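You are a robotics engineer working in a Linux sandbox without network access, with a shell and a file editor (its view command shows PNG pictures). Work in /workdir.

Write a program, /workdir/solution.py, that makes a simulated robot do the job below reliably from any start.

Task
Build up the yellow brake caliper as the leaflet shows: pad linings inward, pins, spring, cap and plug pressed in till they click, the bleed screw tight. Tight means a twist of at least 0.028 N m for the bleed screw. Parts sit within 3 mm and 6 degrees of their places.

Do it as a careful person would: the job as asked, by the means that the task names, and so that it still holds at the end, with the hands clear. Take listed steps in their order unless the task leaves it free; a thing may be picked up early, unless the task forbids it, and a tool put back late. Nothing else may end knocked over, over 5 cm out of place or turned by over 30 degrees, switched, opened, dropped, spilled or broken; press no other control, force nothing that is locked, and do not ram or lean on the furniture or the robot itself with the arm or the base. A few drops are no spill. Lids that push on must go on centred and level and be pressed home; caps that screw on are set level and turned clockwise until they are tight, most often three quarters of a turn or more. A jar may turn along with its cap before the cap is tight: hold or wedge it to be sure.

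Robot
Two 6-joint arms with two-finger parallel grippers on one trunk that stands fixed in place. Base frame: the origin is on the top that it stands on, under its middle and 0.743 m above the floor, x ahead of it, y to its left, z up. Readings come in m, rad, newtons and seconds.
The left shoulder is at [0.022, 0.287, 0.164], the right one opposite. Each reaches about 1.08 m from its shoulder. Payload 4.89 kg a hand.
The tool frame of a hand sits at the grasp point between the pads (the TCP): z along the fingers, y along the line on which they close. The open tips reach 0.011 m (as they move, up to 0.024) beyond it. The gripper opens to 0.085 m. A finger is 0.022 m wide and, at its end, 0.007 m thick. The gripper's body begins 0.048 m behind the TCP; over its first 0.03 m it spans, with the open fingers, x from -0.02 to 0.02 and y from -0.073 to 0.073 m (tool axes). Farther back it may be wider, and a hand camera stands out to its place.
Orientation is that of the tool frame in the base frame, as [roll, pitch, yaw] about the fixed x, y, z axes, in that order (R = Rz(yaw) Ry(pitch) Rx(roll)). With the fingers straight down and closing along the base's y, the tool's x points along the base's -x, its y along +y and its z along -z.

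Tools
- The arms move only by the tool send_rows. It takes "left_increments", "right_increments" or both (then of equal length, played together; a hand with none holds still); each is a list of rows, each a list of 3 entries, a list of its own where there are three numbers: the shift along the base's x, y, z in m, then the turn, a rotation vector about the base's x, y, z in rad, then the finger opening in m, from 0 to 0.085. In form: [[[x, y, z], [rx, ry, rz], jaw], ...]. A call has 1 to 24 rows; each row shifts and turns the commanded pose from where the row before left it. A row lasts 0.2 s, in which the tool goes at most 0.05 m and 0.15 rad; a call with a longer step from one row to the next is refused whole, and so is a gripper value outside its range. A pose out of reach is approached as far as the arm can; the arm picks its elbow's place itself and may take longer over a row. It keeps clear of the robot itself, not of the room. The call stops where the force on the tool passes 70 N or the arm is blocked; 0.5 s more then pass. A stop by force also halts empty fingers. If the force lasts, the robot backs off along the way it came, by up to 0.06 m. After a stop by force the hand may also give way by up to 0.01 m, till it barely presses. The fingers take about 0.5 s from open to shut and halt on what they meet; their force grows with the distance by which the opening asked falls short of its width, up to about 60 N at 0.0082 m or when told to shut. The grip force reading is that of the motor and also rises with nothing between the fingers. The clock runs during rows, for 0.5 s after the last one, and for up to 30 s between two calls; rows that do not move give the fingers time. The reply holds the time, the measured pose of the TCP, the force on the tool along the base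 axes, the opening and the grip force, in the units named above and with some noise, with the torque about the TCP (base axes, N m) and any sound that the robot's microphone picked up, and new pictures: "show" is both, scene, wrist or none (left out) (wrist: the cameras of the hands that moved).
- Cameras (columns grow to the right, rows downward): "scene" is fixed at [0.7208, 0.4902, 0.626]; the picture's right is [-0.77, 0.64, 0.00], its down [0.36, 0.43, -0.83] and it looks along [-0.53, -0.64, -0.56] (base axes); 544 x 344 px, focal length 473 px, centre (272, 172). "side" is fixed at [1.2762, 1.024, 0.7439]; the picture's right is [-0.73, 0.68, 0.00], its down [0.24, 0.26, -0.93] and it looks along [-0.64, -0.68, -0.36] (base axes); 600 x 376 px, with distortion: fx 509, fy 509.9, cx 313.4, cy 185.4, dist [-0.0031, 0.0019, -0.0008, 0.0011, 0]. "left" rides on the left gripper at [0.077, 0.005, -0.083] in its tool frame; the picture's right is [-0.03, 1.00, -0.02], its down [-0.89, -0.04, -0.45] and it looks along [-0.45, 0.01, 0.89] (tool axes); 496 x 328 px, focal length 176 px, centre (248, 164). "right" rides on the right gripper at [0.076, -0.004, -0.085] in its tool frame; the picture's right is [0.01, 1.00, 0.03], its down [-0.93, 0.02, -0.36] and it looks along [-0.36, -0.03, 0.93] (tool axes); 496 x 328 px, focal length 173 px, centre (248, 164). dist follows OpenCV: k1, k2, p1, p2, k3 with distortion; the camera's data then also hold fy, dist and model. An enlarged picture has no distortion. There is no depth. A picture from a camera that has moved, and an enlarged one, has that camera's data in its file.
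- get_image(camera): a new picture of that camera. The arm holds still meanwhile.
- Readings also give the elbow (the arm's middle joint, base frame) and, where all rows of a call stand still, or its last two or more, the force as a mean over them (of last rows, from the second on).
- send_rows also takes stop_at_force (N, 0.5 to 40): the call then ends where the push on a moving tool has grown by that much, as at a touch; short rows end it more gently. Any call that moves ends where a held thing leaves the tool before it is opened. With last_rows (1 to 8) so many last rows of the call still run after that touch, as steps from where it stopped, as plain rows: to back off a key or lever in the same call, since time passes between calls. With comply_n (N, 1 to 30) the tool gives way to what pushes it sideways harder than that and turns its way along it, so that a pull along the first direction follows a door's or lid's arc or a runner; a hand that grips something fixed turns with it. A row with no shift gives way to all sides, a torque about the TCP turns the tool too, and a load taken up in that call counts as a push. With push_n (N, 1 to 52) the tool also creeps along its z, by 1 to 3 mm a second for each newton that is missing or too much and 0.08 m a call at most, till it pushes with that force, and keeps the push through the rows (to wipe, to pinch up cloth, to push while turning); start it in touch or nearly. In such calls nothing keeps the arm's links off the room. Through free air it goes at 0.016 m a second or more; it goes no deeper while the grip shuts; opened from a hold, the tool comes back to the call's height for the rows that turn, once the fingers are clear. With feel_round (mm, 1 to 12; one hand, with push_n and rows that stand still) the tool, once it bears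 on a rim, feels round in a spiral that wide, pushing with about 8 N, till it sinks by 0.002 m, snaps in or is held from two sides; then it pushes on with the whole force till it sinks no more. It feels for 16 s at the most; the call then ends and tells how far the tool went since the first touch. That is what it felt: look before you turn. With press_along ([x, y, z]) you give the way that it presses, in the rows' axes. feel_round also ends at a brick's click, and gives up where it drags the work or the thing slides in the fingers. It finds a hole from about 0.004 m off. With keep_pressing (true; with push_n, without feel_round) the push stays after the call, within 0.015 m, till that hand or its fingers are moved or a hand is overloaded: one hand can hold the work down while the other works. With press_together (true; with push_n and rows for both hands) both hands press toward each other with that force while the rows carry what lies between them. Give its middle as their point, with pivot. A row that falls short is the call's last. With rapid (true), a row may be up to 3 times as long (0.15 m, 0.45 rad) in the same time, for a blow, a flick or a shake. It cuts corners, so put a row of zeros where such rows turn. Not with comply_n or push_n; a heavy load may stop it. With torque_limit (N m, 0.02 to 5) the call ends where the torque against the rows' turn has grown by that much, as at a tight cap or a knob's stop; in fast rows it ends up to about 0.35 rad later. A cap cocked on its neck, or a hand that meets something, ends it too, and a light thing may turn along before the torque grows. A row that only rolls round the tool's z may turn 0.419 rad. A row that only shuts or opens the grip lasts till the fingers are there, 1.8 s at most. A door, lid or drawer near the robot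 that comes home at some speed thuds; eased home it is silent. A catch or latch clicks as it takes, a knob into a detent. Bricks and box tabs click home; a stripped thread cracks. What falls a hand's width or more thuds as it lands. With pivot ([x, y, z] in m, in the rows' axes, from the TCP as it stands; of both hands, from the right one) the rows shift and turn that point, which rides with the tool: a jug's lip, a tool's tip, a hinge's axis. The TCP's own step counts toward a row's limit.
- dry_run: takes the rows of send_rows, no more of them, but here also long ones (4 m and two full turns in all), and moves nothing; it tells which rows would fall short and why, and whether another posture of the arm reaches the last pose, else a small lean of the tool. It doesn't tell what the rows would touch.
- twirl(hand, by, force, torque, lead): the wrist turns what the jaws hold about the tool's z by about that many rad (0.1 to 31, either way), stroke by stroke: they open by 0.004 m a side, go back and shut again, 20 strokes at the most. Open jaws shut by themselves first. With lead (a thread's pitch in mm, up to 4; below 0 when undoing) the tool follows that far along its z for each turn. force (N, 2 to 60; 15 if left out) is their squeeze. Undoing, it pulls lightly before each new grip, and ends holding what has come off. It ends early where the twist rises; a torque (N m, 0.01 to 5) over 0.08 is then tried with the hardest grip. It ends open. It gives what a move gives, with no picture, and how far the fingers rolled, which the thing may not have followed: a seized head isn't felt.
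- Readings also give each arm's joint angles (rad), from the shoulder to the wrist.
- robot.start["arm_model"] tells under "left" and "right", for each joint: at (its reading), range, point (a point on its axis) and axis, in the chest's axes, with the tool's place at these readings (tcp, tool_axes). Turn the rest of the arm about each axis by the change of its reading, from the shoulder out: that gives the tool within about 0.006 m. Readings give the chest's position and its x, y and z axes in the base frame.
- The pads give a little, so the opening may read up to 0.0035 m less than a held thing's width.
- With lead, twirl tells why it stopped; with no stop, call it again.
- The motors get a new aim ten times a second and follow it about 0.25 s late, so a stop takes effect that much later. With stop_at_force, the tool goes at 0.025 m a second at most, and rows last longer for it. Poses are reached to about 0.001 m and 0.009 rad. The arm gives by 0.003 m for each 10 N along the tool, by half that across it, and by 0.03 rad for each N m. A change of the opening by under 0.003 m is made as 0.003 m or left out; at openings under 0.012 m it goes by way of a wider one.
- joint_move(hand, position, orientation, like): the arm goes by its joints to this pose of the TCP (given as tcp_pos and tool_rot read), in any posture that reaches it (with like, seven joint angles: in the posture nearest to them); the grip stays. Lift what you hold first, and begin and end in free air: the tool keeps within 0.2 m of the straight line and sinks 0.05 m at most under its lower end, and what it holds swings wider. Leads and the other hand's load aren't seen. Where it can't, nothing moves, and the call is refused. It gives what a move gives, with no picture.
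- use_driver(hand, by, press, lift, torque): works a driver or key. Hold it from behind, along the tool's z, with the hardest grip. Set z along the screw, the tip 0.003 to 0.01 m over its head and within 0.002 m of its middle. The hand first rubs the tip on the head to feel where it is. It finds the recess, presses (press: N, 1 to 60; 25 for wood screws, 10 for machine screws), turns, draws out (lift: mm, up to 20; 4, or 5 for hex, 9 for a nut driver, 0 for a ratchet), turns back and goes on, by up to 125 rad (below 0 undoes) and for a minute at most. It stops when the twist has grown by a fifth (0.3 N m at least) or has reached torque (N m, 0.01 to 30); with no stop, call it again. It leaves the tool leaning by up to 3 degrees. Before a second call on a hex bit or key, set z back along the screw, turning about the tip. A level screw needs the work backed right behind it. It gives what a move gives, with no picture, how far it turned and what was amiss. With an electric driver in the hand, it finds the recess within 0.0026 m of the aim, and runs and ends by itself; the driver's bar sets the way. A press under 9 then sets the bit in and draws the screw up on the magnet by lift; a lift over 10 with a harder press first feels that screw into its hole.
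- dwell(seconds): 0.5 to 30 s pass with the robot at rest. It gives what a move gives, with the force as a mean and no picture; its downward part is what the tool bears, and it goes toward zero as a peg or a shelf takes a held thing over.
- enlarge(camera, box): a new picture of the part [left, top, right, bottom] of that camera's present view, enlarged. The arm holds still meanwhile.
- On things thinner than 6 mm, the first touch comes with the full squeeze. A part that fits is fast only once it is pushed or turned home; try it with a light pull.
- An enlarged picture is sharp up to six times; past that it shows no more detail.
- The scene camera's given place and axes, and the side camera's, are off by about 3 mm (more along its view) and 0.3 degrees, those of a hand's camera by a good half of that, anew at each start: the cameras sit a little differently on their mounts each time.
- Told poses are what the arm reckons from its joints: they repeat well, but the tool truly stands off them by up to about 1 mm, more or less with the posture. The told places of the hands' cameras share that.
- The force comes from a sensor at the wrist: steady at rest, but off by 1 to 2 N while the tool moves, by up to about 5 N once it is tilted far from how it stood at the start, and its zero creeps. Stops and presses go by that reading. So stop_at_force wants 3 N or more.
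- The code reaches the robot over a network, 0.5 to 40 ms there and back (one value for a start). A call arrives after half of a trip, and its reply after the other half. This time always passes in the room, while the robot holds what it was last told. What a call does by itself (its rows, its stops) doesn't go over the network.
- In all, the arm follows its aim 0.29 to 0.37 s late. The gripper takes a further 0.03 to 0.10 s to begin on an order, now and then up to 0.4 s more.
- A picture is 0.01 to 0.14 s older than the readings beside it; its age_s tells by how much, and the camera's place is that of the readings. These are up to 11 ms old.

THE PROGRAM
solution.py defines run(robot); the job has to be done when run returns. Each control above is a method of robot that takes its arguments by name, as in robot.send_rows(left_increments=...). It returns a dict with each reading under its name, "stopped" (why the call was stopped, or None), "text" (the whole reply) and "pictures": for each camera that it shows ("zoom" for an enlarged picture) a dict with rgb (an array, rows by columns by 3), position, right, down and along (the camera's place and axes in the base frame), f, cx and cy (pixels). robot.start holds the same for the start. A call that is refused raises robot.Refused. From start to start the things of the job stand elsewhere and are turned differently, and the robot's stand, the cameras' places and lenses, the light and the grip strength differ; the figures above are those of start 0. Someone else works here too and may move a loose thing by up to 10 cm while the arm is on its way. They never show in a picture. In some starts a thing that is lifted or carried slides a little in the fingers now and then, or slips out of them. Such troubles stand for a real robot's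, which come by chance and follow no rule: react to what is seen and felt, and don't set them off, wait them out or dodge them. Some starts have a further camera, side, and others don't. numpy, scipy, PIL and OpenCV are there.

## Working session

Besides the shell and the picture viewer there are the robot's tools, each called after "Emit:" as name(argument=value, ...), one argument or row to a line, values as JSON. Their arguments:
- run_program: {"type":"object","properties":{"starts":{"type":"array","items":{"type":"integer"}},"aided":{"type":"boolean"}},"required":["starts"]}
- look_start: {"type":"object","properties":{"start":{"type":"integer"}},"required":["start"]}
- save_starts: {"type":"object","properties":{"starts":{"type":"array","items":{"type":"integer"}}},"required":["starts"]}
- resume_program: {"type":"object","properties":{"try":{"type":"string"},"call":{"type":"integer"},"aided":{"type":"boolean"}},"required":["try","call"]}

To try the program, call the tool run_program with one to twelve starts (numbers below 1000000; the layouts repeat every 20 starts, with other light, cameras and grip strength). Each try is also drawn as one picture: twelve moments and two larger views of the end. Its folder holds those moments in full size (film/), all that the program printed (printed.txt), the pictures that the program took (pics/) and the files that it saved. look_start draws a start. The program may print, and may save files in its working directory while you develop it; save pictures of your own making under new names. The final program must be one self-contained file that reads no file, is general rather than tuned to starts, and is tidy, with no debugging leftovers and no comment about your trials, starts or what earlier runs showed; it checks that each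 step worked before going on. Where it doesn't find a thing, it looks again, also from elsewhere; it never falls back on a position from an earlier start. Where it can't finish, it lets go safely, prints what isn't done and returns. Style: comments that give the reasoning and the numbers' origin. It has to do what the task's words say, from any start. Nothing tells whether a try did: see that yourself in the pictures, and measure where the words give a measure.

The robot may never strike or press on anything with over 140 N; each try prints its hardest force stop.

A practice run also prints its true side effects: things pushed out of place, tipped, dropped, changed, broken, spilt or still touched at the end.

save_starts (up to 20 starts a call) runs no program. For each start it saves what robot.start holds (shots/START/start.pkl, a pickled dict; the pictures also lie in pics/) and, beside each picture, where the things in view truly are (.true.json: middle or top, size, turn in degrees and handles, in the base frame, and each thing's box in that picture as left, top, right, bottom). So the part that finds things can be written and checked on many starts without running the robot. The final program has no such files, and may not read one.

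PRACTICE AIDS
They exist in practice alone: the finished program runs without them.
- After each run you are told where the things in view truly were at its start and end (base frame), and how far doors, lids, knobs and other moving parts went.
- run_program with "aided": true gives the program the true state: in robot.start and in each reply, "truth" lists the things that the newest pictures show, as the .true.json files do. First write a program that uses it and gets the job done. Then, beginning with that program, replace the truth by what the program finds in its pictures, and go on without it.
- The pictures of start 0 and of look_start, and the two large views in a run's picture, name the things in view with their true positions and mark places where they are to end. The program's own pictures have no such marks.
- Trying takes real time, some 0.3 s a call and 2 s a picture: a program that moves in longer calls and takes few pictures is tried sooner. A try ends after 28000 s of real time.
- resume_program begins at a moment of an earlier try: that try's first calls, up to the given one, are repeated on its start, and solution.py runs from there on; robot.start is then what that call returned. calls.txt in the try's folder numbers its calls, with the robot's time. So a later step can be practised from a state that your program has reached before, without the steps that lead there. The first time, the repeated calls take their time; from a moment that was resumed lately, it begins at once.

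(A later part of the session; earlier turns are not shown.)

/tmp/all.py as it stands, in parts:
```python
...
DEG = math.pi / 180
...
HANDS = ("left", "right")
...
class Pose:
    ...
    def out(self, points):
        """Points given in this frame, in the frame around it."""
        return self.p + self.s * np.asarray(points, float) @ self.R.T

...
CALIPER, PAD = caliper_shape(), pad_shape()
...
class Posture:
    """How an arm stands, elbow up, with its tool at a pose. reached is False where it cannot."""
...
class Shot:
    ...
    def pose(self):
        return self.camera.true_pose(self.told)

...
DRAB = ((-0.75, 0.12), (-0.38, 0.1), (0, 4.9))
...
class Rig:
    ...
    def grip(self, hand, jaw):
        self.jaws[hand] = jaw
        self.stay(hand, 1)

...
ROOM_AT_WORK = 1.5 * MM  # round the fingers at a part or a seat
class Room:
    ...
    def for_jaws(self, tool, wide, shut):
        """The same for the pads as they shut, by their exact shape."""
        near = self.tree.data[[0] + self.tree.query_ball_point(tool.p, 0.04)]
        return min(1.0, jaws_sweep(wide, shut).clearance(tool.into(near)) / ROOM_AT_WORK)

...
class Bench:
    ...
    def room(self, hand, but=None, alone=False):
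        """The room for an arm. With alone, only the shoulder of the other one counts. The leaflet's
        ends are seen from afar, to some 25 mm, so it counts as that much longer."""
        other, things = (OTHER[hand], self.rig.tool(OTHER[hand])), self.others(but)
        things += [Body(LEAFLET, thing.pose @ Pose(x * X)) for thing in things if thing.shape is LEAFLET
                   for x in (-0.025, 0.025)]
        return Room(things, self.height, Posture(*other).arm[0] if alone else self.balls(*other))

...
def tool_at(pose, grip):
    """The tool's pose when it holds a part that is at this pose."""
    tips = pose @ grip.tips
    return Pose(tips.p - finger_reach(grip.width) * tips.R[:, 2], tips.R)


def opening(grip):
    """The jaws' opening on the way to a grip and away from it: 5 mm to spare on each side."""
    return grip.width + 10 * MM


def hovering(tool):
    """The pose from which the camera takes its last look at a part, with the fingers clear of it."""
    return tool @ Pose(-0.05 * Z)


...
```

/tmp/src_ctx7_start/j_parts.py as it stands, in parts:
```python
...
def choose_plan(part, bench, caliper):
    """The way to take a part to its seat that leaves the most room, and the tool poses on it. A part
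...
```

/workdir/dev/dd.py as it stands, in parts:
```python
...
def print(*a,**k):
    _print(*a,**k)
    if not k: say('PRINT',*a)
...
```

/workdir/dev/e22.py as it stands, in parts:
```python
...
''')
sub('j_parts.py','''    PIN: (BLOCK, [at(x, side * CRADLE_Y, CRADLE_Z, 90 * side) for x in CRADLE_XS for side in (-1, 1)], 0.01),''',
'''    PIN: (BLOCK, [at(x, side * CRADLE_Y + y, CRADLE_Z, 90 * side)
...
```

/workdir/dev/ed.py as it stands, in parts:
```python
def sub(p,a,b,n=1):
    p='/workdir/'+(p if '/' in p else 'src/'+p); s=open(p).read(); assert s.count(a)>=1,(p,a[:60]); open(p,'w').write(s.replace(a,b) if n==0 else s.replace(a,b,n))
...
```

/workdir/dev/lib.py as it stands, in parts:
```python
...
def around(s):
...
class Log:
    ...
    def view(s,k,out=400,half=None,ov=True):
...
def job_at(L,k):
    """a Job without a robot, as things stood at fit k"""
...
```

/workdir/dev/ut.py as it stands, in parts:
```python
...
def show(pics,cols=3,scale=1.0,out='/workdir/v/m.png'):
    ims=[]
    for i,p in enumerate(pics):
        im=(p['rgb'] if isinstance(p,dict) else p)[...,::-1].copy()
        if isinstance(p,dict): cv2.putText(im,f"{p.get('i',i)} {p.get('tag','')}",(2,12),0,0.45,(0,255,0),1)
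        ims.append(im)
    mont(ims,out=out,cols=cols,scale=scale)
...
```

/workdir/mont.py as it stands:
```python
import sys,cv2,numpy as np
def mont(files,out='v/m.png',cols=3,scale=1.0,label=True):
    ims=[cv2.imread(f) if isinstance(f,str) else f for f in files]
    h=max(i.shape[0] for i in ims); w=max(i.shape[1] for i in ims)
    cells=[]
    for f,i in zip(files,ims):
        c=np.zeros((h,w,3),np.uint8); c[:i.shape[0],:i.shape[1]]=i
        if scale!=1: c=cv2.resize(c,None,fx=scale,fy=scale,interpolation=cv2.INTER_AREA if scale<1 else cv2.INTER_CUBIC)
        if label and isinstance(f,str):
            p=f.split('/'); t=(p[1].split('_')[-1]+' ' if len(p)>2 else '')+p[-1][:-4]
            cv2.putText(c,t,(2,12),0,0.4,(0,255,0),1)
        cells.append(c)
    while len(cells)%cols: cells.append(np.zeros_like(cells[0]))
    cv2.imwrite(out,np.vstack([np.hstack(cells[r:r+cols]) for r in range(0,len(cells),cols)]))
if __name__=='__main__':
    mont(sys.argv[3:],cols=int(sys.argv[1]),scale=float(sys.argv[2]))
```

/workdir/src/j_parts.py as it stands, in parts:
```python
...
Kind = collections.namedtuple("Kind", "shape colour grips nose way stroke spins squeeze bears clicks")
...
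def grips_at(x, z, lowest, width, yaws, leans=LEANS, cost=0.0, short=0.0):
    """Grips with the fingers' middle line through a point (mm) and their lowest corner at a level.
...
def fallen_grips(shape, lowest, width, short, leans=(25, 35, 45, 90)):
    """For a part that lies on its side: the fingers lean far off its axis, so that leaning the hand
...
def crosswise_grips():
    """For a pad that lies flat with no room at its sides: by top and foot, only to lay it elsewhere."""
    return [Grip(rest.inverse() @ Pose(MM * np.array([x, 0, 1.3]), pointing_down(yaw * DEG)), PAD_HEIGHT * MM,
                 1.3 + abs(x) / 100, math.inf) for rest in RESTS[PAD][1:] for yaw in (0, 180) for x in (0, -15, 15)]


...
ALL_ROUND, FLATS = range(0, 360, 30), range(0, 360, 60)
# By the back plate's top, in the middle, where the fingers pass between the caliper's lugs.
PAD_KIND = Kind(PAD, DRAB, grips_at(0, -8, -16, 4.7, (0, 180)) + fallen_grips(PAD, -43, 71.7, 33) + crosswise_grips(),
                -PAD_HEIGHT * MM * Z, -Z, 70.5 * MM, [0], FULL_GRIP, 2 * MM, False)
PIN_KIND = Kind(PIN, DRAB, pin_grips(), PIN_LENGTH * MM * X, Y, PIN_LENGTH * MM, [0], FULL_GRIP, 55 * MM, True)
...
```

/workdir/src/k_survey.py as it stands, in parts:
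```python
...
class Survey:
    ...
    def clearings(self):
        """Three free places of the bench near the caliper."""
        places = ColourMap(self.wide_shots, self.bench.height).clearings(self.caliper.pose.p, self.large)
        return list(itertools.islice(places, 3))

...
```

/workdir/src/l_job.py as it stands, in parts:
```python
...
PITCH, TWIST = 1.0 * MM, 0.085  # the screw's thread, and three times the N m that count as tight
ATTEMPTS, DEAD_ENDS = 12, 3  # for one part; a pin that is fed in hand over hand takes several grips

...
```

View /workdir/runs/055_start273/film.png

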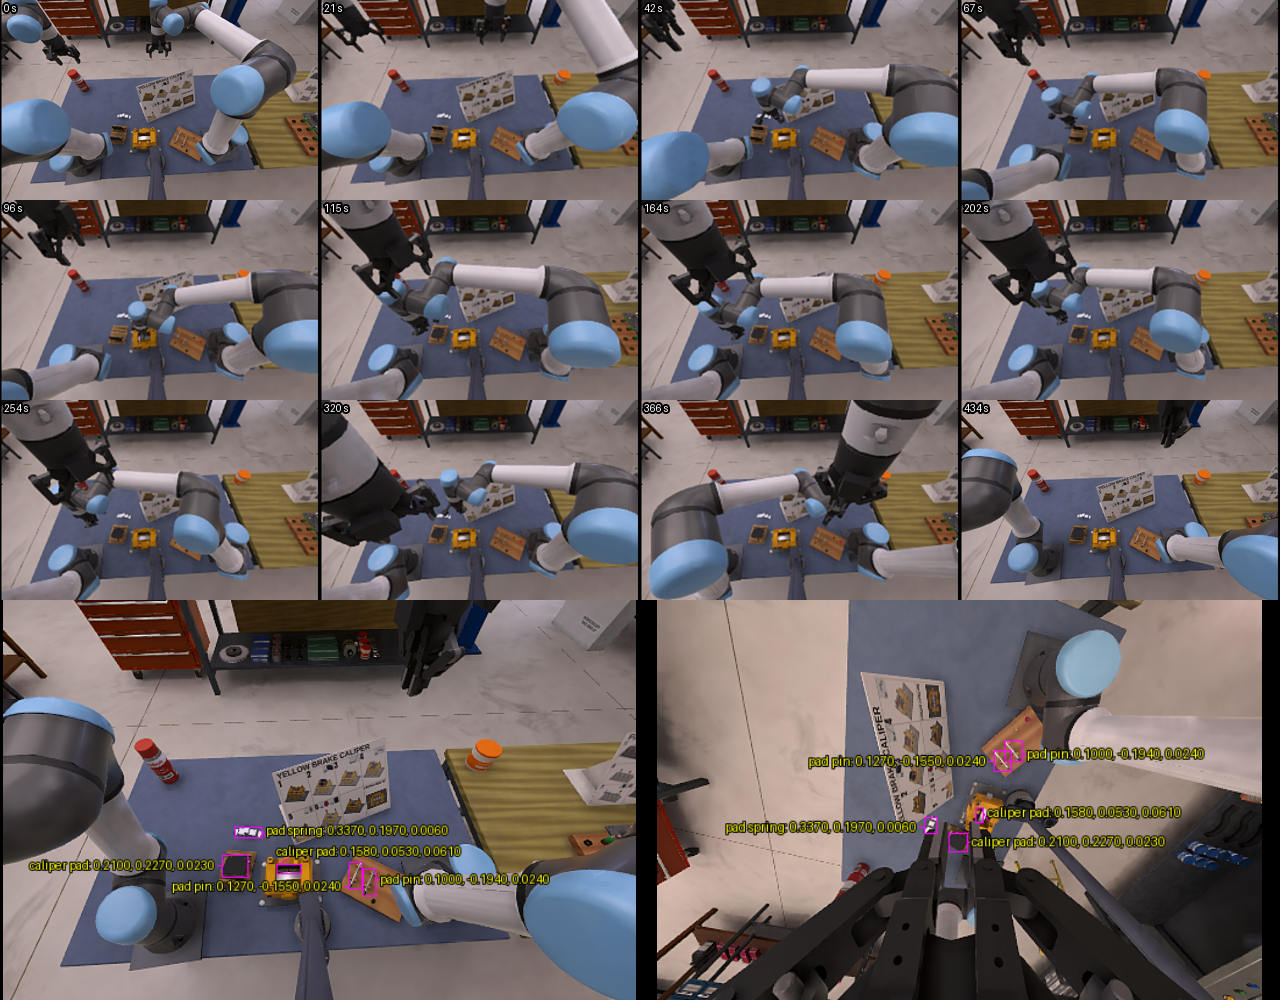

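```bash
cd /workdir/dev && sed -n 141,211p ../runs/055_start273/trace.txt | cut -c1-150 | awk '{print}' | grep -v "m0\.[012]" ; cat > t60.py <<'E'
from lib import *
L=Log('055_start273')
R=L.view(136,500,0.075)
R+=L.view(136,500,0.075,False)
show(R,2)
E
cat ut.py; python t60.py
```

```text
 114.6  way right [ 1.21  0.63  0.27 -0.16] [ 1.22  0.66  0.18 -0.35] room [1. 1.] top 0.24 n 4
 116.5 go_over travel r 4  [164.5, 249.3, 183.7] F [-0.5, 0.2, -0.1] gap 14.8 0.1 {'head pan, tilt': [-0.134, 1.012]}
 116.5  fit#74 follow RACK [204.1, 229.1, -6.7] [0.0, 0.0, -102.6] s1.000 d[2.1, -0.0, -0.2] m0.69 n604 ['ri44']
 116.5  fit#75 match_among PAD [234.6, 200.5, 77.1] [0.0, 0.0, -100.4] s1.000 d[0.0, 0.3, -0.0] m0.30 n494 ['ri45']
 116.5  fit#76 match_among PAD [179.0, 240.6, 77.1] [0.1, -0.0, -102.0] s1.000 d[-0.9, -1.5, -0.0] m0.36 n389 ['ri45']
 116.5  fit#77 match_among PAD [177.8, 234.9, 77.1] [0.1, -0.0, -101.9] s1.000 d[-0.6, -0.3, -0.0] m0.31 n393 ['ri45']
 116.5  fit#83 match_among PAD [244.9, 217.7, 8.4] [-90.0, 0.0, -101.7] s1.000 d[-0.9, -1.7, -0.0] m0.44 n387 ['ri46']
 116.5  fit#84 match_among PAD [245.7, 221.4, 8.4] [-90.0, -0.0, -103.0] s1.000 d[0.9, 3.4, 0.0] m0.49 n378 ['ri46']
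 116.5  fit#85 match_among PAD [147.9, 237.6, 8.4] [-90.0, -0.0, 78.0] s1.000 d[0.6, 1.2, 0.0] m0.33 n308 ['ri46']
 116.5  fit#86 match_among PAD [147.5, 231.3, 8.4] [-90.0, -0.0, 84.5] s1.000 d[0.7, 0.8, 0.0] m0.33 n308 ['ri46']
 116.5  fit#87 match_among PAD [245.9, 220.8, 17.9] [90.0, -0.0, 77.8] s1.000 d[0.1, 1.4, 0.0] m0.71 n172 ['ri46']
 116.5  fit#88 match_among PAD [245.9, 220.7, 17.9] [90.0, -0.0, 77.7] s1.000 d[1.1, 2.8, 0.0] m0.71 n172 ['ri46']
 116.5  fit#89 match_among PAD [175.9, 235.4, 17.9] [90.0, -0.0, -102.1] s1.000 d[0.1, 1.2, 0.0] m0.55 n154 ['ri46']
 116.5  fit#90 match_among PAD [217.4, 264.5, 17.9] [90.0, 0.0, 170.3] s1.000 d[-0.8, 0.5, 0.0] m0.47 n187 ['ri46']
 116.5  way left [ 0.84  0.27  0.6  -1.5 ] [ 0.93  0.27  0.6  -1.5 ] room [1. 1.] top 0.60 n 2
 130.5 make_way travel l 2  [113.7, 123.3, 599.9] F [0.5, 0.3, -0.1] gap 85.1 0.0 {'head pan, tilt': [-0.134, 1.012]}
 130.5  way right [ 1.22  0.66  0.18 -0.36] [ 1.23  0.69  0.18 -0.34] room [1. 1.] top 0.18 n 2
 131.6 go_over travel r 2  [161.5, 273.9, 183.7] F [-0.1, 0.0, 0.5] gap 14.8 0.1 {'head pan, tilt': [-0.134, 1.012]}
 131.6  way right [ 1.23  0.69  0.18 -0.34] [ 1.09  0.69  0.18 -0.48] room [1. 1.] top 0.18 n 5
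 133.7 go_over travel r 5  [260.5, 252.8, 183.0] F [-0.6, -0.3, 0.4] gap 14.8 0.0 {'head pan, tilt': [-0.134, 1.012]}
 133.7  fit#91 <lambda> PAD [228.9, 216.3, 42.4] [52.0, -14.1, 72.1] s1.000 d[-0.6, -3.8, 2.1] m0.30 n481 ['ri47', 'ri48']
 133.7  fit#93 <lambda> PAD [227.7, 214.8, 47.0] [49.1, -18.9, 75.3] s1.000 d[1.2, -1.8, -8.6] m0.32 n578 ['ri47', 'ri48']
 133.7  fit#100 <lambda> PAD [243.5, 216.2, 28.1] [80.7, -14.3, 73.4] s1.000 d[2.8, -3.2, -1.2] m0.30 n515 ['ri47', 'ri48']
 133.7  fit#101 <lambda> PAD [243.6, 219.7, 31.1] [70.9, -2.8, 78.2] s1.000 d[4.5, 2.0, -6.0] m0.42 n529 ['ri47', 'ri48']
 133.7  fit#102 <lambda> PAD [243.7, 213.5, 42.1] [77.4, -22.0, 77.2] s1.000 d[6.1, -2.4, -2.6] m0.35 n650 ['ri47', 'ri48']
 133.7  fit#103 <lambda> PAD [244.1, 219.8, 25.9] [93.1, -1.1, 78.2] s1.000 d[2.9, -2.8, -3.8] m0.59 n756 ['ri47', 'ri48']
 133.7  fit#104 <lambda> PAD [241.7, 219.8, 36.0] [66.4, -3.2, 78.3] s1.000 d[2.0, -1.0, -1.4] m0.38 n542 ['ri47', 'ri48']
 133.7  fit#105 <lambda> PAD [242.0, 219.5, 44.8] [76.3, -1.4, 77.7] s1.000 d[3.9, 0.4, -0.2] m0.41 n675 ['ri47', 'ri48']
 133.7  fit#106 <lambda> PAD [243.6, 219.8, 26.3] [80.4, -1.8, 77.8] s1.000 d[1.6, -5.9, -3.1] m0.39 n497 ['ri47', 'ri48']
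 133.7  fit#107 <lambda> PAD [243.6, 219.7, 31.0] [70.8, -2.4, 78.1] s1.000 d[3.2, -4.2, -6.1] m0.43 n527 ['ri47', 'ri48']
 133.7  fit#108 <lambda> PAD [245.5, 218.8, 41.6] [83.7, -1.3, 77.5] s1.000 d[6.6, -3.4, -3.1] m0.53 n651 ['ri47', 'ri48']
 133.7  fit#109 <lambda> PAD [243.9, 219.9, 18.4] [104.2, -1.5, 77.8] s1.000 d[-2.3, -0.3, 3.5] m0.69 n697 ['ri47', 'ri48']
 133.7  fit#110 <lambda> PAD [244.3, 219.8, 21.2] [100.0, -1.9, 77.7] s1.000 d[-0.4, 1.3, -1.3] m0.59 n604 ['ri47', 'ri48']
 133.7  fit#111 <lambda> PAD [245.9, 219.0, 30.5] [87.5, -16.0, 78.8] s1.000 d[2.7, 2.2, 0.3] m0.38 n599 ['ri47', 'ri48']
 133.7  fit#112 <lambda> PAD [243.9, 219.9, 18.4] [104.4, -1.1, 77.9] s1.000 d[-2.6, -1.5, 3.3] m0.70 n701 ['ri47', 'ri48']
 133.7  fit#113 <lambda> PAD [244.0, 219.9, 18.6] [104.0, -1.2, 77.8] s1.000 d[-1.0, 0.2, -4.1] m0.70 n699 ['ri47', 'ri48']
 133.7  fit#114 <lambda> PAD [245.6, 219.2, 33.8] [89.6, -0.7, 78.0] s1.000 d[2.2, 1.3, 3.5] m0.51 n710 ['ri47', 'ri48']
 133.7  fit#115 <lambda> PAD [243.9, 220.0, 18.2] [104.8, -0.9, 78.1] s1.000 d[-2.8, -2.7, 3.4] m0.70 n701 ['ri47', 'ri48']
 133.7  fit#116 <lambda> PAD [244.0, 220.0, 18.3] [104.7, -0.8, 78.1] s1.000 d[-1.3, -0.9, -4.2] m0.69 n698 ['ri47', 'ri48']
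 133.7  fit#117 <lambda> PAD [245.7, 219.3, 33.6] [89.8, -0.6, 77.9] s1.000 d[2.0, 0.1, 3.4] m0.52 n709 ['ri47', 'ri48']
 133.7  fit#118 <lambda> PAD [243.7, 220.2, 17.7] [105.4, -1.3, 78.2] s1.000 d[-1.6, -2.3, 18.2] m0.67 n711 ['ri47', 'ri48']
 133.7  fit#119 <lambda> PAD [243.8, 220.1, 17.9] [105.2, -1.2, 78.0] s1.000 d[0.0, -0.7, 10.8] m0.68 n711 ['ri47', 'ri48']
 133.7  fit#120 <lambda> PAD [243.9, 220.0, 18.0] [105.0, -1.1, 78.1] s1.000 d[1.6, 1.0, 3.3] m0.69 n703 ['ri47', 'ri48']
 133.7  fit#121 <lambda> PAD [243.8, 220.1, 17.7] [105.4, -1.1, 78.1] s1.000 d[-1.4, -1.6, 18.3] m0.68 n711 ['ri47', 'ri48']
 133.7  fit#122 <lambda> PAD [243.9, 220.1, 17.9] [105.1, -1.1, 78.1] s1.000 d[0.2, 0.1, 10.8] m0.69 n700 ['ri47', 'ri48']
 133.7  fit#123 <lambda> PAD [243.9, 220.0, 18.1] [104.9, -1.0, 78.0] s1.000 d[1.8, 1.8, 3.4] m0.70 n704 ['ri47', 'ri48']
 133.7  fit#124 <lambda> PAD [243.8, 220.1, 17.9] [105.2, -1.1, 78.1] s1.000 d[-1.2, -0.9, 18.4] m0.69 n702 ['ri47', 'ri48']
 133.7  fit#125 <lambda> PAD [243.9, 220.0, 18.0] [105.0, -1.0, 78.1] s1.000 d[0.4, 0.8, 10.9] m0.69 n702 ['ri47', 'ri48']
 133.7  fit#126 <lambda> PAD [243.9, 220.0, 18.1] [104.9, -1.0, 78.0] s1.000 d[2.0, 2.5, 3.4] m0.70 n703 ['ri47', 'ri48']
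 133.7  fit#127 <lambda> PAD [231.8, 223.4, -8.1] [136.9, -1.7, 77.8] s1.000 d[-6.4, -2.7, 5.8] m0.32 n678 ['ri47', 'ri48']
 133.7  fit#128 <lambda> PAD [234.2, 222.7, -4.5] [133.4, -1.5, 77.8] s1.000 d[-2.4, -1.6, 1.8] m0.36 n714 ['ri47', 'ri48']
 133.7  fit#131 <lambda> PAD [233.9, 222.8, -5.0] [133.8, -1.6, 77.9] s1.000 d[-2.1, 1.1, 1.4] m0.36 n716 ['ri47', 'ri48']
 133.7  fit#132 <lambda> PAD [242.2, 220.4, 13.8] [118.2, -1.0, 78.1] s1.000 d[7.8, 0.5, 12.6] m0.42 n875 ['ri47', 'ri48']
 133.7  fit#133 <lambda> PAD [231.7, 223.3, -8.1] [136.9, -1.5, 77.9] s1.000 d[-5.3, 2.6, 5.8] m0.35 n720 ['ri47', 'ri48']
 133.7  fit#134 <lambda> PAD [234.1, 222.7, -4.6] [133.5, -1.5, 78.0] s1.000 d[-1.4, 3.8, 1.6] m0.36 n716 ['ri47', 'ri48']
 133.7  fit#135 <lambda> PAD [242.1, 220.5, 11.9] [118.8, -1.3, 77.9] s1.000 d[8.2, 3.3, 10.4] m0.39 n871 ['ri47', 'ri48']
 133.7  fit#136 as_fallen PAD [246.4, 219.6, 17.9] [90.0, -0.0, 78.1] s1.000 d[0.5, -1.1, -0.0] m0.57 n442 ['ri47', 'ri48']
import numpy as np, cv2, pickle, json, glob, sys
sys.path.insert(0,'/workdir')
from mont import mont
np.set_printoptions(precision=4, suppress=True, linewidth=200)
def load(f):
    p=json.load(open(f[:-4]+'.json')); p={k:(np.array(v) if isinstance(v,list) else v) for k,v in p.items()}
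    p['rgb']=cv2.imread(f)[...,::-1].copy(); return p
def ray(p,u,v):
    d=p['along']+p['right']*(u-p['cx'])/p['f']+p['down']*(v-p['cy'])/p['f']; return d/np.linalg.norm(d)
def hit(p,u,v,z):
    d=ray(p,u,v); return p['position']+d*(z-p['position'][2])/d[2]
def lastrun(n=1): return sorted(glob.glob('/workdir/runs/*'),key=lambda d:int(d.split('/')[-1].split('_')[0]))[-n]
def show(pics,cols=3,scale=1.0,out='/workdir/v/m.png'):
    ims=[]
    for i,p in enumerate(pics):
        im=(p['rgb'] if isinstance(p,dict) else p)[...,::-1].copy()
        if isinstance(p,dict): cv2.putText(im,f"{p.get('i',i)} {p.get('tag','')}",(2,12),0,0.45,(0,255,0),1)
        ims.append(im)
    mont(ims,out=out,cols=cols,scale=scale)
def log(d=None):
    L=pickle.load(open((d or lastrun())+'/log.pkl','rb'))
    for i,p in enumerate(L): p['i']=i
    return L
```

View /workdir/v/m.png

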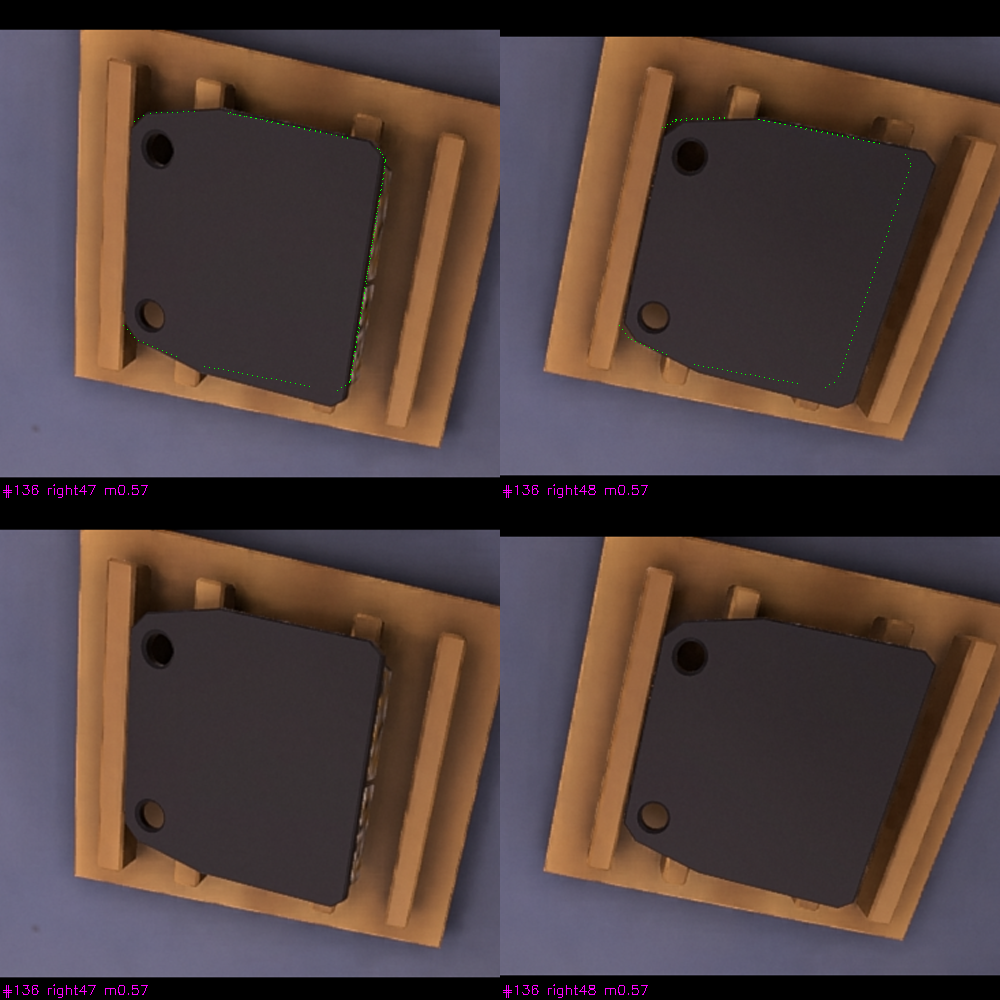

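```bash
cd /workdir/dev && cat > t61.py <<'E'
from lib import *
L=Log('055_start273'); k=115
J,part,b=job_at(L,k); part.pose=b.pose
print(part.name,b.pose.out(PAD.middle),[c.round(2).tolist() for c in J.survey.clearings()])
for g in part.kind.grips:
    tl=tool_at(part.pose,g)
    if tl.lean>100*DEG:
        for h in HANDS:
            r=J.bench.room(h,but=part,alone=True)
            v=(r.around(Posture(h,tl),opening(g),ROOM_AT_WORK),r.around(Posture(h,hovering(tl)),opening(g),ROOM_AT_WORK),r.for_jaws(tl,opening(g),g.width))
            print('  ',h,'lean',round(180-tl.lean/DEG),'cost',round(g.cost,2),'w',round(g.width*1000,1),np.round(v,2),(part.pose@g.tips).p)
E
python t61.py
```

```text
back pad [0.2089 0.2273 0.0228] [[0.05, 0.24, -0.01], [0.44, 0.16, -0.01], [0.25, 0.37, -0.01]]
   left lean 80 cost 1.2 w 71.7 [-0.18  1.   -1.  ] [0.2055 0.228  0.0263]
   right lean 80 cost 1.2 w 71.7 [-1.95 -1.16 -1.  ] [0.2055 0.228  0.0263]
   left lean 70 cost 1.15 w 71.7 [ 0.32  1.   -0.88] [0.2065 0.2278 0.0247]
   right lean 70 cost 1.15 w 71.7 [-1.9  -0.51 -0.88] [0.2065 0.2278 0.0247]
   left lean 60 cost 1.1 w 71.7 [ 0.71  1.   -0.7 ] [0.2075 0.2276 0.023 ]
   right lean 60 cost 1.1 w 71.7 [-1.98 -1.42 -0.7 ] [0.2075 0.2276 0.023 ]
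   left lean 15 cost 1.33 w 71.7 [-0.3   1.   -0.72] [0.211  0.227  0.0162]
   right lean 15 cost 1.33 w 71.7 [-0.3   1.   -0.72] [0.211  0.227  0.0162]
   left lean 80 cost 1.2 w 71.7 [-9. -9. -1.] [0.2055 0.228  0.0263]
   right lean 80 cost 1.2 w 71.7 [-2.94 -2.49 -1.  ] [0.2055 0.228  0.0263]
   left lean 70 cost 1.15 w 71.7 [-9.   -9.   -0.88] [0.2065 0.2278 0.0247]
   right lean 70 cost 1.15 w 71.7 [-1.9  -1.01 -0.88] [0.2065 0.2278 0.0247]
   left lean 60 cost 1.1 w 71.7 [-9.  -9.  -0.7] [0.2075 0.2276 0.023 ]
   right lean 60 cost 1.1 w 71.7 [-1.98 -1.42 -0.7 ] [0.2075 0.2276 0.023 ]
   left lean 15 cost 1.33 w 71.7 [-9.   -9.   -0.72] [0.211  0.227  0.0162]
   right lean 15 cost 1.33 w 71.7 [-0.3   1.   -0.72] [0.211  0.227  0.0162]
   left lean 15 cost 1.3 w 71.6 [-1.59  1.   -1.88] [0.2072 0.2278 0.0172]
   right lean 15 cost 1.3 w 71.6 [-1.59  1.   -1.88] [0.2072 0.2278 0.0172]
   left lean 15 cost 1.45 w 71.6 [-1.41  1.   -1.62] [0.2041 0.2131 0.0169]
   right lean 15 cost 1.45 w 71.6 [-1.41  1.   -1.62] [0.2041 0.2131 0.0169]
   left lean 15 cost 1.45 w 71.6 [-1.65  1.   -1.68] [0.2103 0.2424 0.0174]
   right lean 15 cost 1.45 w 71.6 [-1.65  1.   -1.68] [0.2103 0.2424 0.0174]
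   left lean 15 cost 1.3 w 71.6 [-1.59  1.   -1.88] [0.2072 0.2278 0.0172]
   right lean 15 cost 1.3 w 71.6 [-1.59  1.   -1.88] [0.2072 0.2278 0.0172]
   left lean 15 cost 1.45 w 71.6 [-1.41  1.   -1.62] [0.2041 0.2131 0.0169]
   right lean 15 cost 1.45 w 71.6 [-1.41  1.   -1.62] [0.2041 0.2131 0.0169]
   left lean 15 cost 1.45 w 71.6 [-1.65  1.   -1.68] [0.2103 0.2424 0.0174]
   right lean 15 cost 1.45 w 71.6 [-1.65  1.   -1.68] [0.2103 0.2424 0.0174]
```

```bash
cd /workdir/dev && cat ed.py && cp -r ../src ../src_bak11 && python - <<'E'
from ed import *
sub('j_parts.py','''# By the back plate's top, in the middle, where the fingers pass between the caliper's lugs.
PAD_KIND = Kind(PAD, DRAB, grips_at(0, -8, -16, 4.7, (0, 180)) + fallen_grips(PAD, -43, 71.7, 33) + crosswise_grips(),
''','''# By the back plate's top, in the middle, where the fingers pass between the caliper's lugs. One that
# has fallen across the rack is taken between the rails, to be laid elsewhere.
PAD_KIND = Kind(PAD, DRAB, grips_at(0, -8, -16, 4.7, (0, 180)) + fallen_grips(PAD, -43, 71.7, 33) +
                fallen_grips(PAD, -53, 71.7, math.inf, (75, 90)) + crosswise_grips(),
''')
E
cat >> t61.py <<'E'
import time; t=time.time()
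p=J.choose_plan(part,False); print(p.hand,p.grip.cost,p.grip.short,p.rest and (p.rest.p,p.rest.lean/DEG),time.time()-t)
E
python t61.py | grep -v "\-9\.\|-1\.[0-9]"
```

```text
def sub(p,a,b,n=1):
    p='/workdir/'+(p if '/' in p else 'src/'+p); s=open(p).read(); assert s.count(a)>=1,(p,a[:60]); open(p,'w').write(s.replace(a,b) if n==0 else s.replace(a,b,n))
def between(p,a,b,new):
    p='/workdir/'+(p if '/' in p else 'src/'+p); s=open(p).read(); i=s.index(a); j=s.index(b,i) if b else len(s); open(p,'w').write(s[:i]+new+s[j:])
back pad [0.2089 0.2273 0.0228] [[0.05, 0.24, -0.01], [0.44, 0.16, -0.01], [0.25, 0.37, -0.01]]
   left lean 80 cost 1.2 w 71.7 [-0.18  1.   -1.  ] [0.2055 0.228  0.0263]
   left lean 70 cost 1.15 w 71.7 [ 0.32  1.   -0.88] [0.2065 0.2278 0.0247]
   left lean 60 cost 1.1 w 71.7 [ 0.71  1.   -0.7 ] [0.2075 0.2276 0.023 ]
   left lean 15 cost 1.33 w 71.7 [-0.3   1.   -0.72] [0.211  0.227  0.0162]
   right lean 15 cost 1.33 w 71.7 [-0.3   1.   -0.72] [0.211  0.227  0.0162]
   right lean 80 cost 1.2 w 71.7 [-2.94 -2.49 -1.  ] [0.2055 0.228  0.0263]
   right lean 15 cost 1.33 w 71.7 [-0.3   1.   -0.72] [0.211  0.227  0.0162]
   left lean 30 cost 1.25 w 71.7 [1. 1. 1.] [0.2006 0.2291 0.0208]
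   left lean 15 cost 1.33 w 71.7 [1. 1. 1.] [0.2016 0.2289 0.0187]
   right lean 15 cost 1.33 w 71.7 [0.94 1.   1.  ] [0.2016 0.2289 0.0187]
   right lean 15 cost 1.33 w 71.7 [0.94 1.   1.  ] [0.2016 0.2289 0.0187]
right 1.3250000000000002 inf (array([0.0226, 0.2146, 0.0051]), 90.0) 3.9451544284820557
```

```bash
cd /workdir && sed -i 's/math.inf, (75, 90))/math.inf, (75, 90, 105))/' src/j_parts.py && sed -i 's/^ATTEMPTS, DEAD_ENDS = 12, 3/ATTEMPTS, DEAD_ENDS = 15, 3/' src/l_job.py && awk 'length>120' src/*.py && ./mk.sh debug.py && df -h /workdir | tail -1 && du -sh runs
```

```text
2405 solution.py
/dev/vda        252G   21G   61G  26% /
19G	runs
```

Emit:
run_program(
  starts=[273,320,321,322,324,325,327,328,329,330,331,332],
)

```text
start 273: the program ran to its end; ended at 633 s after 483 calls; force stops 0; side effects: none; picture: runs/056_start273/film.png
truly, at the start (base frame, m): caliper pad middle [0.17, 0.236, 0.042], turned 77.0 degrees; caliper pad middle [0.235, 0.222, 0.042], turned 77.0 degrees; pad pin middle [0.127, -0.155, 0.024], turned -126.0 degrees; pad pin middle [0.1, -0.194, 0.024], turned -126.0 degrees; pad spring middle [0.337, 0.197, 0.006], turned -103.0 degrees; bleed screw middle [0.111, -0.261, 0.016], turned -93.0 degrees; dust cap middle [0.041, -0.194, 0.019], turned 105.0 degrees; inlet plug middle [0.083, -0.3, 0.014], turned 51.0 degrees; leaflet middle [0.404, -0.134, 0.117], turned -74.0 degrees; brake cleaner can middle [0.629, 0.516, 0.093], turned -87.0 degrees
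truly, at the end (base frame, m): caliper pad middle [0.159, 0.052, 0.061], turned -95.0 degrees; caliper pad middle [0.121, 0.056, 0.061], turned 85.0 degrees; pad pin middle [0.135, 0.078, 0.088], turned -95.0 degrees; pad pin middle [0.132, 0.032, 0.088], turned -95.0 degrees; pad spring middle [0.14, 0.055, 0.098], turned -95.0 degrees; bleed screw middle [0.179, -0.002, 0.099], turned -61.0 degrees; dust cap middle [0.179, -0.002, 0.111], turned 129.0 degrees; inlet plug middle [0.188, 0.104, 0.096], turned 81.0 degrees
spring: the fingers missed it
real 751 s, cpu 102, 112 pictures, 234 MB

start 320: the program ran to its end; ended at 562 s after 411 calls; force stops 0; side effects: none; picture: runs/056_start320/film.png
truly, at the start (base frame, m): caliper pad middle [0.265, -0.225, 0.045], turned -86.0 degrees; caliper pad middle [0.201, -0.229, 0.045], turned -86.0 degrees; pad pin middle [0.221, 0.107, 0.028], turned 101.0 degrees; pad pin middle [0.213, 0.152, 0.028], turned 101.0 degrees; pad spring middle [0.107, -0.208, 0.01], turned 99.0 degrees; bleed screw middle [0.157, 0.188, 0.02], turned -94.0 degrees; dust cap middle [0.242, 0.215, 0.023], turned 117.0 degrees; inlet plug middle [0.149, 0.234, 0.018], turned -12.0 degrees
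truly, at the end (base frame, m): caliper pad middle [0.146, -0.05, 0.063], turned 92.0 degrees; caliper pad middle [0.182, -0.049, 0.063], turned -87.0 degrees; pad pin middle [0.172, -0.071, 0.09], turned 92.0 degrees; pad pin middle [0.17, -0.026, 0.09], turned 92.0 degrees; pad spring middle [0.164, -0.049, 0.099], turned 92.0 degrees; bleed screw middle [0.12, 0.002, 0.1], turned -97.0 degrees; dust cap middle [0.12, 0.002, 0.112], turned 120.0 degrees; inlet plug middle [0.124, -0.102, 0.097], turned -21.0 degrees
real 685 s, cpu 83, 104 pictures, 231 MB

start 321: the program ran to its end; ended at 528 s after 427 calls; force stops 0; side effects: none; picture: runs/056_start321/film.png
truly, at the start (base frame, m): caliper pad middle [0.505, -0.252, 0.044], turned 100.0 degrees; caliper pad middle [0.437, -0.264, 0.044], turned 100.0 degrees; pad pin middle [0.455, 0.154, 0.026], turned 91.0 degrees; pad pin middle [0.455, 0.203, 0.026], turned 91.0 degrees; pad spring middle [0.358, -0.312, 0.007], turned 87.0 degrees; bleed screw middle [0.404, 0.251, 0.018], turned 59.0 degrees; dust cap middle [0.471, 0.238, 0.021], turned 76.0 degrees; inlet plug middle [0.403, 0.3, 0.015], turned -172.0 degrees; small parts block middle [0.448, 0.227, 0.01], turned 91.0 degrees; pad rack middle [0.471, -0.258, 0.008], turned 100.0 degrees; leaflet middle [0.209, 0.017, 0.129], turned 96.0 degrees
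truly, at the end (base frame, m): caliper pad middle [0.483, -0.054, 0.064], turned 97.0 degrees; caliper pad middle [0.521, -0.05, 0.064], turned -83.0 degrees; pad pin middle [0.511, -0.074, 0.092], turned 97.0 degrees; pad pin middle [0.505, -0.028, 0.092], turned 97.0 degrees; pad spring middle [0.502, -0.052, 0.102], turned 97.0 degrees; bleed screw middle [0.45, -0.003, 0.103], turned 13.0 degrees; dust cap middle [0.45, -0.003, 0.115], turned 69.0 degrees; inlet plug middle [0.463, -0.112, 0.1], turned 164.0 degrees
real 641 s, cpu 68, 100 pictures, 226 MB

start 322: the program ran to its end; ended at 570 s after 456 calls; force stops 0; side effects: none; picture: runs/056_start322/film.png
truly, at the start (base frame, m): caliper pad middle [0.452, -0.355, 0.044], turned 127.0 degrees; caliper pad middle [0.399, -0.395, 0.044], turned 127.0 degrees; pad pin middle [0.564, 0.041, 0.026], turned 125.0 degrees; pad pin middle [0.537, 0.08, 0.026], turned 125.0 degrees; pad spring middle [0.376, -0.259, 0.008], turned 113.0 degrees; bleed screw middle [0.47, 0.092, 0.019], turned 55.0 degrees; dust cap middle [0.506, 0.131, 0.021], turned 46.0 degrees; inlet plug middle [0.443, 0.131, 0.016], turned 153.0 degrees; pad rack middle [0.426, -0.375, 0.009], turned 127.0 degrees; small parts block middle [0.519, 0.097, 0.011], turned 125.0 degrees; leaflet middle [0.175, -0.053, 0.12], turned 88.0 degrees
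truly, at the end (base frame, m): caliper pad middle [0.449, -0.152, 0.063], turned 91.0 degrees; caliper pad middle [0.487, -0.152, 0.063], turned -88.0 degrees; pad pin middle [0.474, -0.175, 0.09], turned 91.0 degrees; pad pin middle [0.473, -0.129, 0.09], turned 91.0 degrees; pad spring middle [0.468, -0.152, 0.1], turned 91.0 degrees; bleed screw middle [0.423, -0.1, 0.101], turned 162.0 degrees; dust cap middle [0.423, -0.1, 0.113], turned 31.0 degrees; inlet plug middle [0.425, -0.207, 0.098], turned 118.0 degrees
real 704 s, cpu 73, 105 pictures, 224 MB

start 324: the program ran to its end; ended at 585 s after 448 calls; force stops 0; side effects: none; picture: runs/056_start324/film.png
truly, at the start (base frame, m): caliper pad middle [0.182, -0.267, 0.045], turned -98.0 degrees; caliper pad middle [0.116, -0.258, 0.045], turned -98.0 degrees; pad pin middle [0.095, 0.166, 0.028], turned 97.0 degrees; pad pin middle [0.089, 0.213, 0.028], turned 97.0 degrees; pad spring middle [0.03, -0.254, 0.009], turned 91.0 degrees; dust cap middle [0.128, 0.26, 0.022], turned 99.0 degrees; inlet plug middle [0.029, 0.301, 0.017], turned -125.0 degrees; pad rack middle [0.149, -0.263, 0.01], turned 82.0 degrees
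truly, at the end (base frame, m): caliper pad middle [0.116, -0.043, 0.064], turned 93.0 degrees; caliper pad middle [0.154, -0.041, 0.064], turned -87.0 degrees; pad pin middle [0.143, -0.064, 0.091], turned 93.0 degrees; pad pin middle [0.14, -0.019, 0.091], turned 94.0 degrees; pad spring middle [0.135, -0.042, 0.101], turned 93.0 degrees; bleed screw middle [0.089, 0.009, 0.102], turned -149.0 degrees; dust cap middle [0.089, 0.009, 0.114], turned 99.0 degrees; inlet plug middle [0.095, -0.097, 0.099], turned -159.0 degrees
real 704 s, cpu 79, 104 pictures, 227 MB

start 325: the program ran to its end; ended at 554 s after 437 calls; force stops 0; side effects: none; picture: runs/056_start325/film.png
truly, at the start (base frame, m): caliper pad middle [0.513, -0.416, 0.045], turned 80.0 degrees; caliper pad middle [0.446, -0.405, 0.045], turned 80.0 degrees; pad pin middle [0.531, 0.084, 0.027], turned 91.0 degrees; pad pin middle [0.529, 0.132, 0.027], turned 91.0 degrees; pad spring middle [0.346, -0.381, 0.009], turned 85.0 degrees; bleed screw middle [0.478, 0.18, 0.019], turned 103.0 degrees; dust cap middle [0.562, 0.166, 0.022], turned -71.0 degrees; inlet plug middle [0.477, 0.228, 0.017], turned -113.0 degrees; leaflet middle [0.284, 0.026, 0.12], turned 77.0 degrees; small parts block middle [0.523, 0.156, 0.012], turned 91.0 degrees; pad rack middle [0.479, -0.41, 0.01], turned 80.0 degrees
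truly, at the end (base frame, m): caliper pad middle [0.469, -0.127, 0.065], turned 86.0 degrees; caliper pad middle [0.507, -0.131, 0.065], turned -94.0 degrees; pad pin middle [0.493, -0.153, 0.093], turned 86.0 degrees; pad pin middle [0.495, -0.106, 0.093], turned 86.0 degrees; pad spring middle [0.488, -0.129, 0.102], turned 86.0 degrees; bleed screw middle [0.447, -0.072, 0.104], turned -171.0 degrees; dust cap middle [0.447, -0.072, 0.116], turned -107.0 degrees; inlet plug middle [0.44, -0.181, 0.101], turned -147.0 degrees
real 667 s, cpu 76, 103 pictures, 227 MB

start 327: the program ran to its end; ended at 527 s after 402 calls; force stops 0; side effects: none; picture: runs/056_start327/film.png
truly, at the start (base frame, m): caliper pad middle [0.51, -0.217, 0.042], turned 116.0 degrees; caliper pad middle [0.449, -0.247, 0.042], turned 116.0 degrees; pad pin middle [0.307, 0.134, 0.024], turned 126.0 degrees; pad pin middle [0.279, 0.173, 0.024], turned 126.0 degrees; pad spring middle [0.312, -0.215, 0.005], turned 114.0 degrees; bleed screw middle [0.21, 0.183, 0.016], turned -77.0 degrees; dust cap middle [0.265, 0.249, 0.019], turned -33.0 degrees; inlet plug middle [0.181, 0.222, 0.013], turned -127.0 degrees; pad rack middle [0.48, -0.232, 0.006], turned 116.0 degrees; leaflet middle [0.171, -0.269, 0.121], turned 126.0 degrees; small parts block middle [0.259, 0.189, 0.008], turned 126.0 degrees
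truly, at the end (base frame, m): caliper pad middle [0.357, -0.017, 0.061], turned -49.0 degrees; caliper pad middle [0.329, -0.041, 0.061], turned 130.0 degrees; pad pin middle [0.362, -0.042, 0.089], turned 131.0 degrees; pad pin middle [0.332, -0.007, 0.089], turned 131.0 degrees; pad spring middle [0.343, -0.029, 0.099], turned 131.0 degrees; bleed screw middle [0.273, -0.016, 0.1], turned -95.0 degrees; dust cap middle [0.273, -0.016, 0.112], turned -52.0 degrees; inlet plug middle [0.344, -0.099, 0.097], turned -152.0 degrees
real 624 s, cpu 72, 104 pictures, 228 MB

start 328: the program ran to its end; ended at 628 s after 495 calls; force stops 0; side effects: none; picture: runs/056_start328/film.png
truly, at the start (base frame, m): caliper pad middle [0.505, -0.363, 0.05], turned 139.0 degrees; caliper pad middle [0.46, -0.415, 0.05], turned 139.0 degrees; pad pin middle [0.516, 0.032, 0.032], turned 74.0 degrees; pad pin middle [0.529, 0.08, 0.032], turned 74.0 degrees; pad spring middle [0.301, -0.373, 0.013], turned 84.0 degrees; bleed screw middle [0.494, 0.141, 0.024], turned 89.0 degrees; dust cap middle [0.578, 0.101, 0.026], turned -30.0 degrees; inlet plug middle [0.507, 0.189, 0.021], turned 172.0 degrees; pad rack middle [0.483, -0.389, 0.014], turned 139.0 degrees; small parts block middle [0.53, 0.105, 0.016], turned 74.0 degrees; leaflet middle [0.279, -0.018, 0.141], turned 84.0 degrees
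truly, at the end (base frame, m): caliper pad middle [0.474, -0.152, 0.07], turned 85.0 degrees; caliper pad middle [0.512, -0.156, 0.07], turned -95.0 degrees; pad pin middle [0.496, -0.178, 0.098], turned 85.0 degrees; pad pin middle [0.5, -0.131, 0.098], turned 85.0 degrees; pad spring middle [0.492, -0.154, 0.108], turned 85.0 degrees; bleed screw middle [0.451, -0.095, 0.109], turned 166.0 degrees; dust cap middle [0.451, -0.095, 0.122], turned -64.0 degrees; inlet plug middle [0.442, -0.206, 0.106], turned 122.0 degrees
real 738 s, cpu 85, 110 pictures, 230 MB

start 329: the program ran to its end; ended at 547 s after 419 calls; force stops 0; side effects: none; picture: runs/056_start329/film.png
truly, at the start (base frame, m): caliper pad middle [0.43, -0.36, 0.05], turned -109.0 degrees; caliper pad middle [0.374, -0.32, 0.05], turned -110.0 degrees; pad pin middle [0.418, 0.061, 0.032], turned 73.0 degrees; pad pin middle [0.432, 0.107, 0.032], turned 73.0 degrees; pad spring middle [0.269, -0.348, 0.013], turned 77.0 degrees; bleed screw middle [0.399, 0.168, 0.024], turned -125.0 degrees; dust cap middle [0.466, 0.173, 0.026], turned -142.0 degrees; inlet plug middle [0.414, 0.215, 0.021], turned -49.0 degrees; pad rack middle [0.399, -0.35, 0.014], turned 71.0 degrees; small parts block middle [0.434, 0.132, 0.016], turned 73.0 degrees; leaflet middle [0.189, -0.033, 0.133], turned 92.0 degrees
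truly, at the end (base frame, m): caliper pad middle [0.466, -0.159, 0.069], turned -92.0 degrees; caliper pad middle [0.429, -0.158, 0.069], turned 87.0 degrees; pad pin middle [0.453, -0.182, 0.097], turned 88.0 degrees; pad pin middle [0.454, -0.136, 0.097], turned 88.0 degrees; pad spring middle [0.448, -0.159, 0.106], turned 88.0 degrees; bleed screw middle [0.405, -0.103, 0.108], turned 26.0 degrees; dust cap middle [0.405, -0.103, 0.12], turned -178.0 degrees; inlet plug middle [0.401, -0.211, 0.105], turned -94.0 degrees
real 662 s, cpu 77, 101 pictures, 231 MB

start 330: the program ran to its end; ended at 536 s after 396 calls; force stops 0; side effects: none; picture: runs/056_start330/film.png
truly, at the start (base frame, m): caliper pad middle [0.147, -0.28, 0.041], turned 44.0 degrees; caliper pad middle [0.101, -0.232, 0.041], turned 44.0 degrees; pad pin middle [0.219, 0.097, 0.024], turned 101.0 degrees; pad pin middle [0.21, 0.143, 0.024], turned 101.0 degrees; pad spring middle [0.006, -0.292, 0.006], turned 113.0 degrees; bleed screw middle [0.154, 0.179, 0.016], turned 146.0 degrees; dust cap middle [0.21, 0.207, 0.019], turned -165.0 degrees; inlet plug middle [0.145, 0.225, 0.014], turned 65.0 degrees; small parts block middle [0.2, 0.164, 0.009], turned 101.0 degrees
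truly, at the end (base frame, m): caliper pad middle [0.119, -0.05, 0.06], turned 90.0 degrees; caliper pad middle [0.156, -0.05, 0.06], turned -90.0 degrees; pad pin middle [0.144, -0.072, 0.087], turned 90.0 degrees; pad pin middle [0.144, -0.027, 0.087], turned 90.0 degrees; pad spring middle [0.138, -0.049, 0.096], turned 89.0 degrees; bleed screw middle [0.095, 0.003, 0.097], turned -33.0 degrees; dust cap middle [0.095, 0.003, 0.109], turned -165.0 degrees; inlet plug middle [0.095, -0.101, 0.095], turned 53.0 degrees
real 682 s, cpu 82, 97 pictures, 227 MB

start 331: the program ran to its end; ended at 554 s after 418 calls; force stops 0; side effects: none; picture: runs/056_start331/film.png
truly, at the start (base frame, m): caliper pad middle [0.529, -0.451, 0.046], turned 70.0 degrees; caliper pad middle [0.466, -0.428, 0.046], turned 70.0 degrees; pad pin middle [0.588, 0.034, 0.028], turned 95.0 degrees; pad pin middle [0.584, 0.082, 0.028], turned 95.0 degrees; pad spring middle [0.237, -0.337, 0.01], turned 58.0 degrees; bleed screw middle [0.532, 0.125, 0.021], turned -14.0 degrees; dust cap middle [0.584, 0.119, 0.023], turned 30.0 degrees; inlet plug middle [0.528, 0.172, 0.018], turned 32.0 degrees; small parts block middle [0.577, 0.105, 0.013], turned 95.0 degrees; pad rack middle [0.497, -0.439, 0.011], turned 70.0 degrees; leaflet middle [0.293, -0.021, 0.131], turned 82.0 degrees
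truly, at the end (base frame, m): caliper pad middle [0.505, -0.159, 0.065], turned -96.0 degrees; caliper pad middle [0.468, -0.155, 0.065], turned 83.0 degrees; pad pin middle [0.495, -0.135, 0.092], turned 84.0 degrees; pad pin middle [0.49, -0.181, 0.092], turned 83.0 degrees; pad spring middle [0.486, -0.157, 0.102], turned 84.0 degrees; bleed screw middle [0.449, -0.1, 0.103], turned 18.0 degrees; dust cap middle [0.449, -0.1, 0.115], turned -6.0 degrees; inlet plug middle [0.437, -0.205, 0.1], turned -9.0 degrees
second pin: stopped in row 5 (right hand): the held thing left the tool; the commanded pose is now the measured one
real 688 s, cpu 86, 107 pictures, 224 MB

start 332: the program ran to its end; ended at 556 s after 417 calls; force stops 0; side effects: none; picture: runs/056_start332/film.png
truly, at the start (base frame, m): caliper pad middle [0.526, -0.31, 0.046], turned 82.0 degrees; caliper pad middle [0.459, -0.301, 0.046], turned 82.0 degrees; pad pin middle [0.496, 0.098, 0.029], turned 117.0 degrees; pad pin middle [0.474, 0.14, 0.029], turned 117.0 degrees; pad spring middle [0.332, -0.318, 0.01], turned 81.0 degrees; bleed screw middle [0.409, 0.16, 0.021], turned 135.0 degrees; dust cap middle [0.47, 0.167, 0.023], turned -22.0 degrees; inlet plug middle [0.386, 0.203, 0.018], turned 63.0 degrees; small parts block middle [0.458, 0.159, 0.013], turned 117.0 degrees; pad rack middle [0.493, -0.306, 0.011], turned 82.0 degrees
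truly, at the end (base frame, m): caliper pad middle [0.492, -0.086, 0.065], turned -84.0 degrees; caliper pad middle [0.455, -0.09, 0.065], turned 97.0 degrees; pad pin middle [0.482, -0.111, 0.093], turned 96.0 degrees; pad pin middle [0.477, -0.065, 0.093], turned 96.0 degrees; pad spring middle [0.473, -0.089, 0.103], turned 96.0 degrees; bleed screw middle [0.424, -0.04, 0.104], turned -134.0 degrees; dust cap middle [0.424, -0.04, 0.116], turned -48.0 degrees; inlet plug middle [0.435, -0.147, 0.101], turned 42.0 degrees
spring: it is no longer where it was seen
real 691 s, cpu 101, 107 pictures, 228 MB
```

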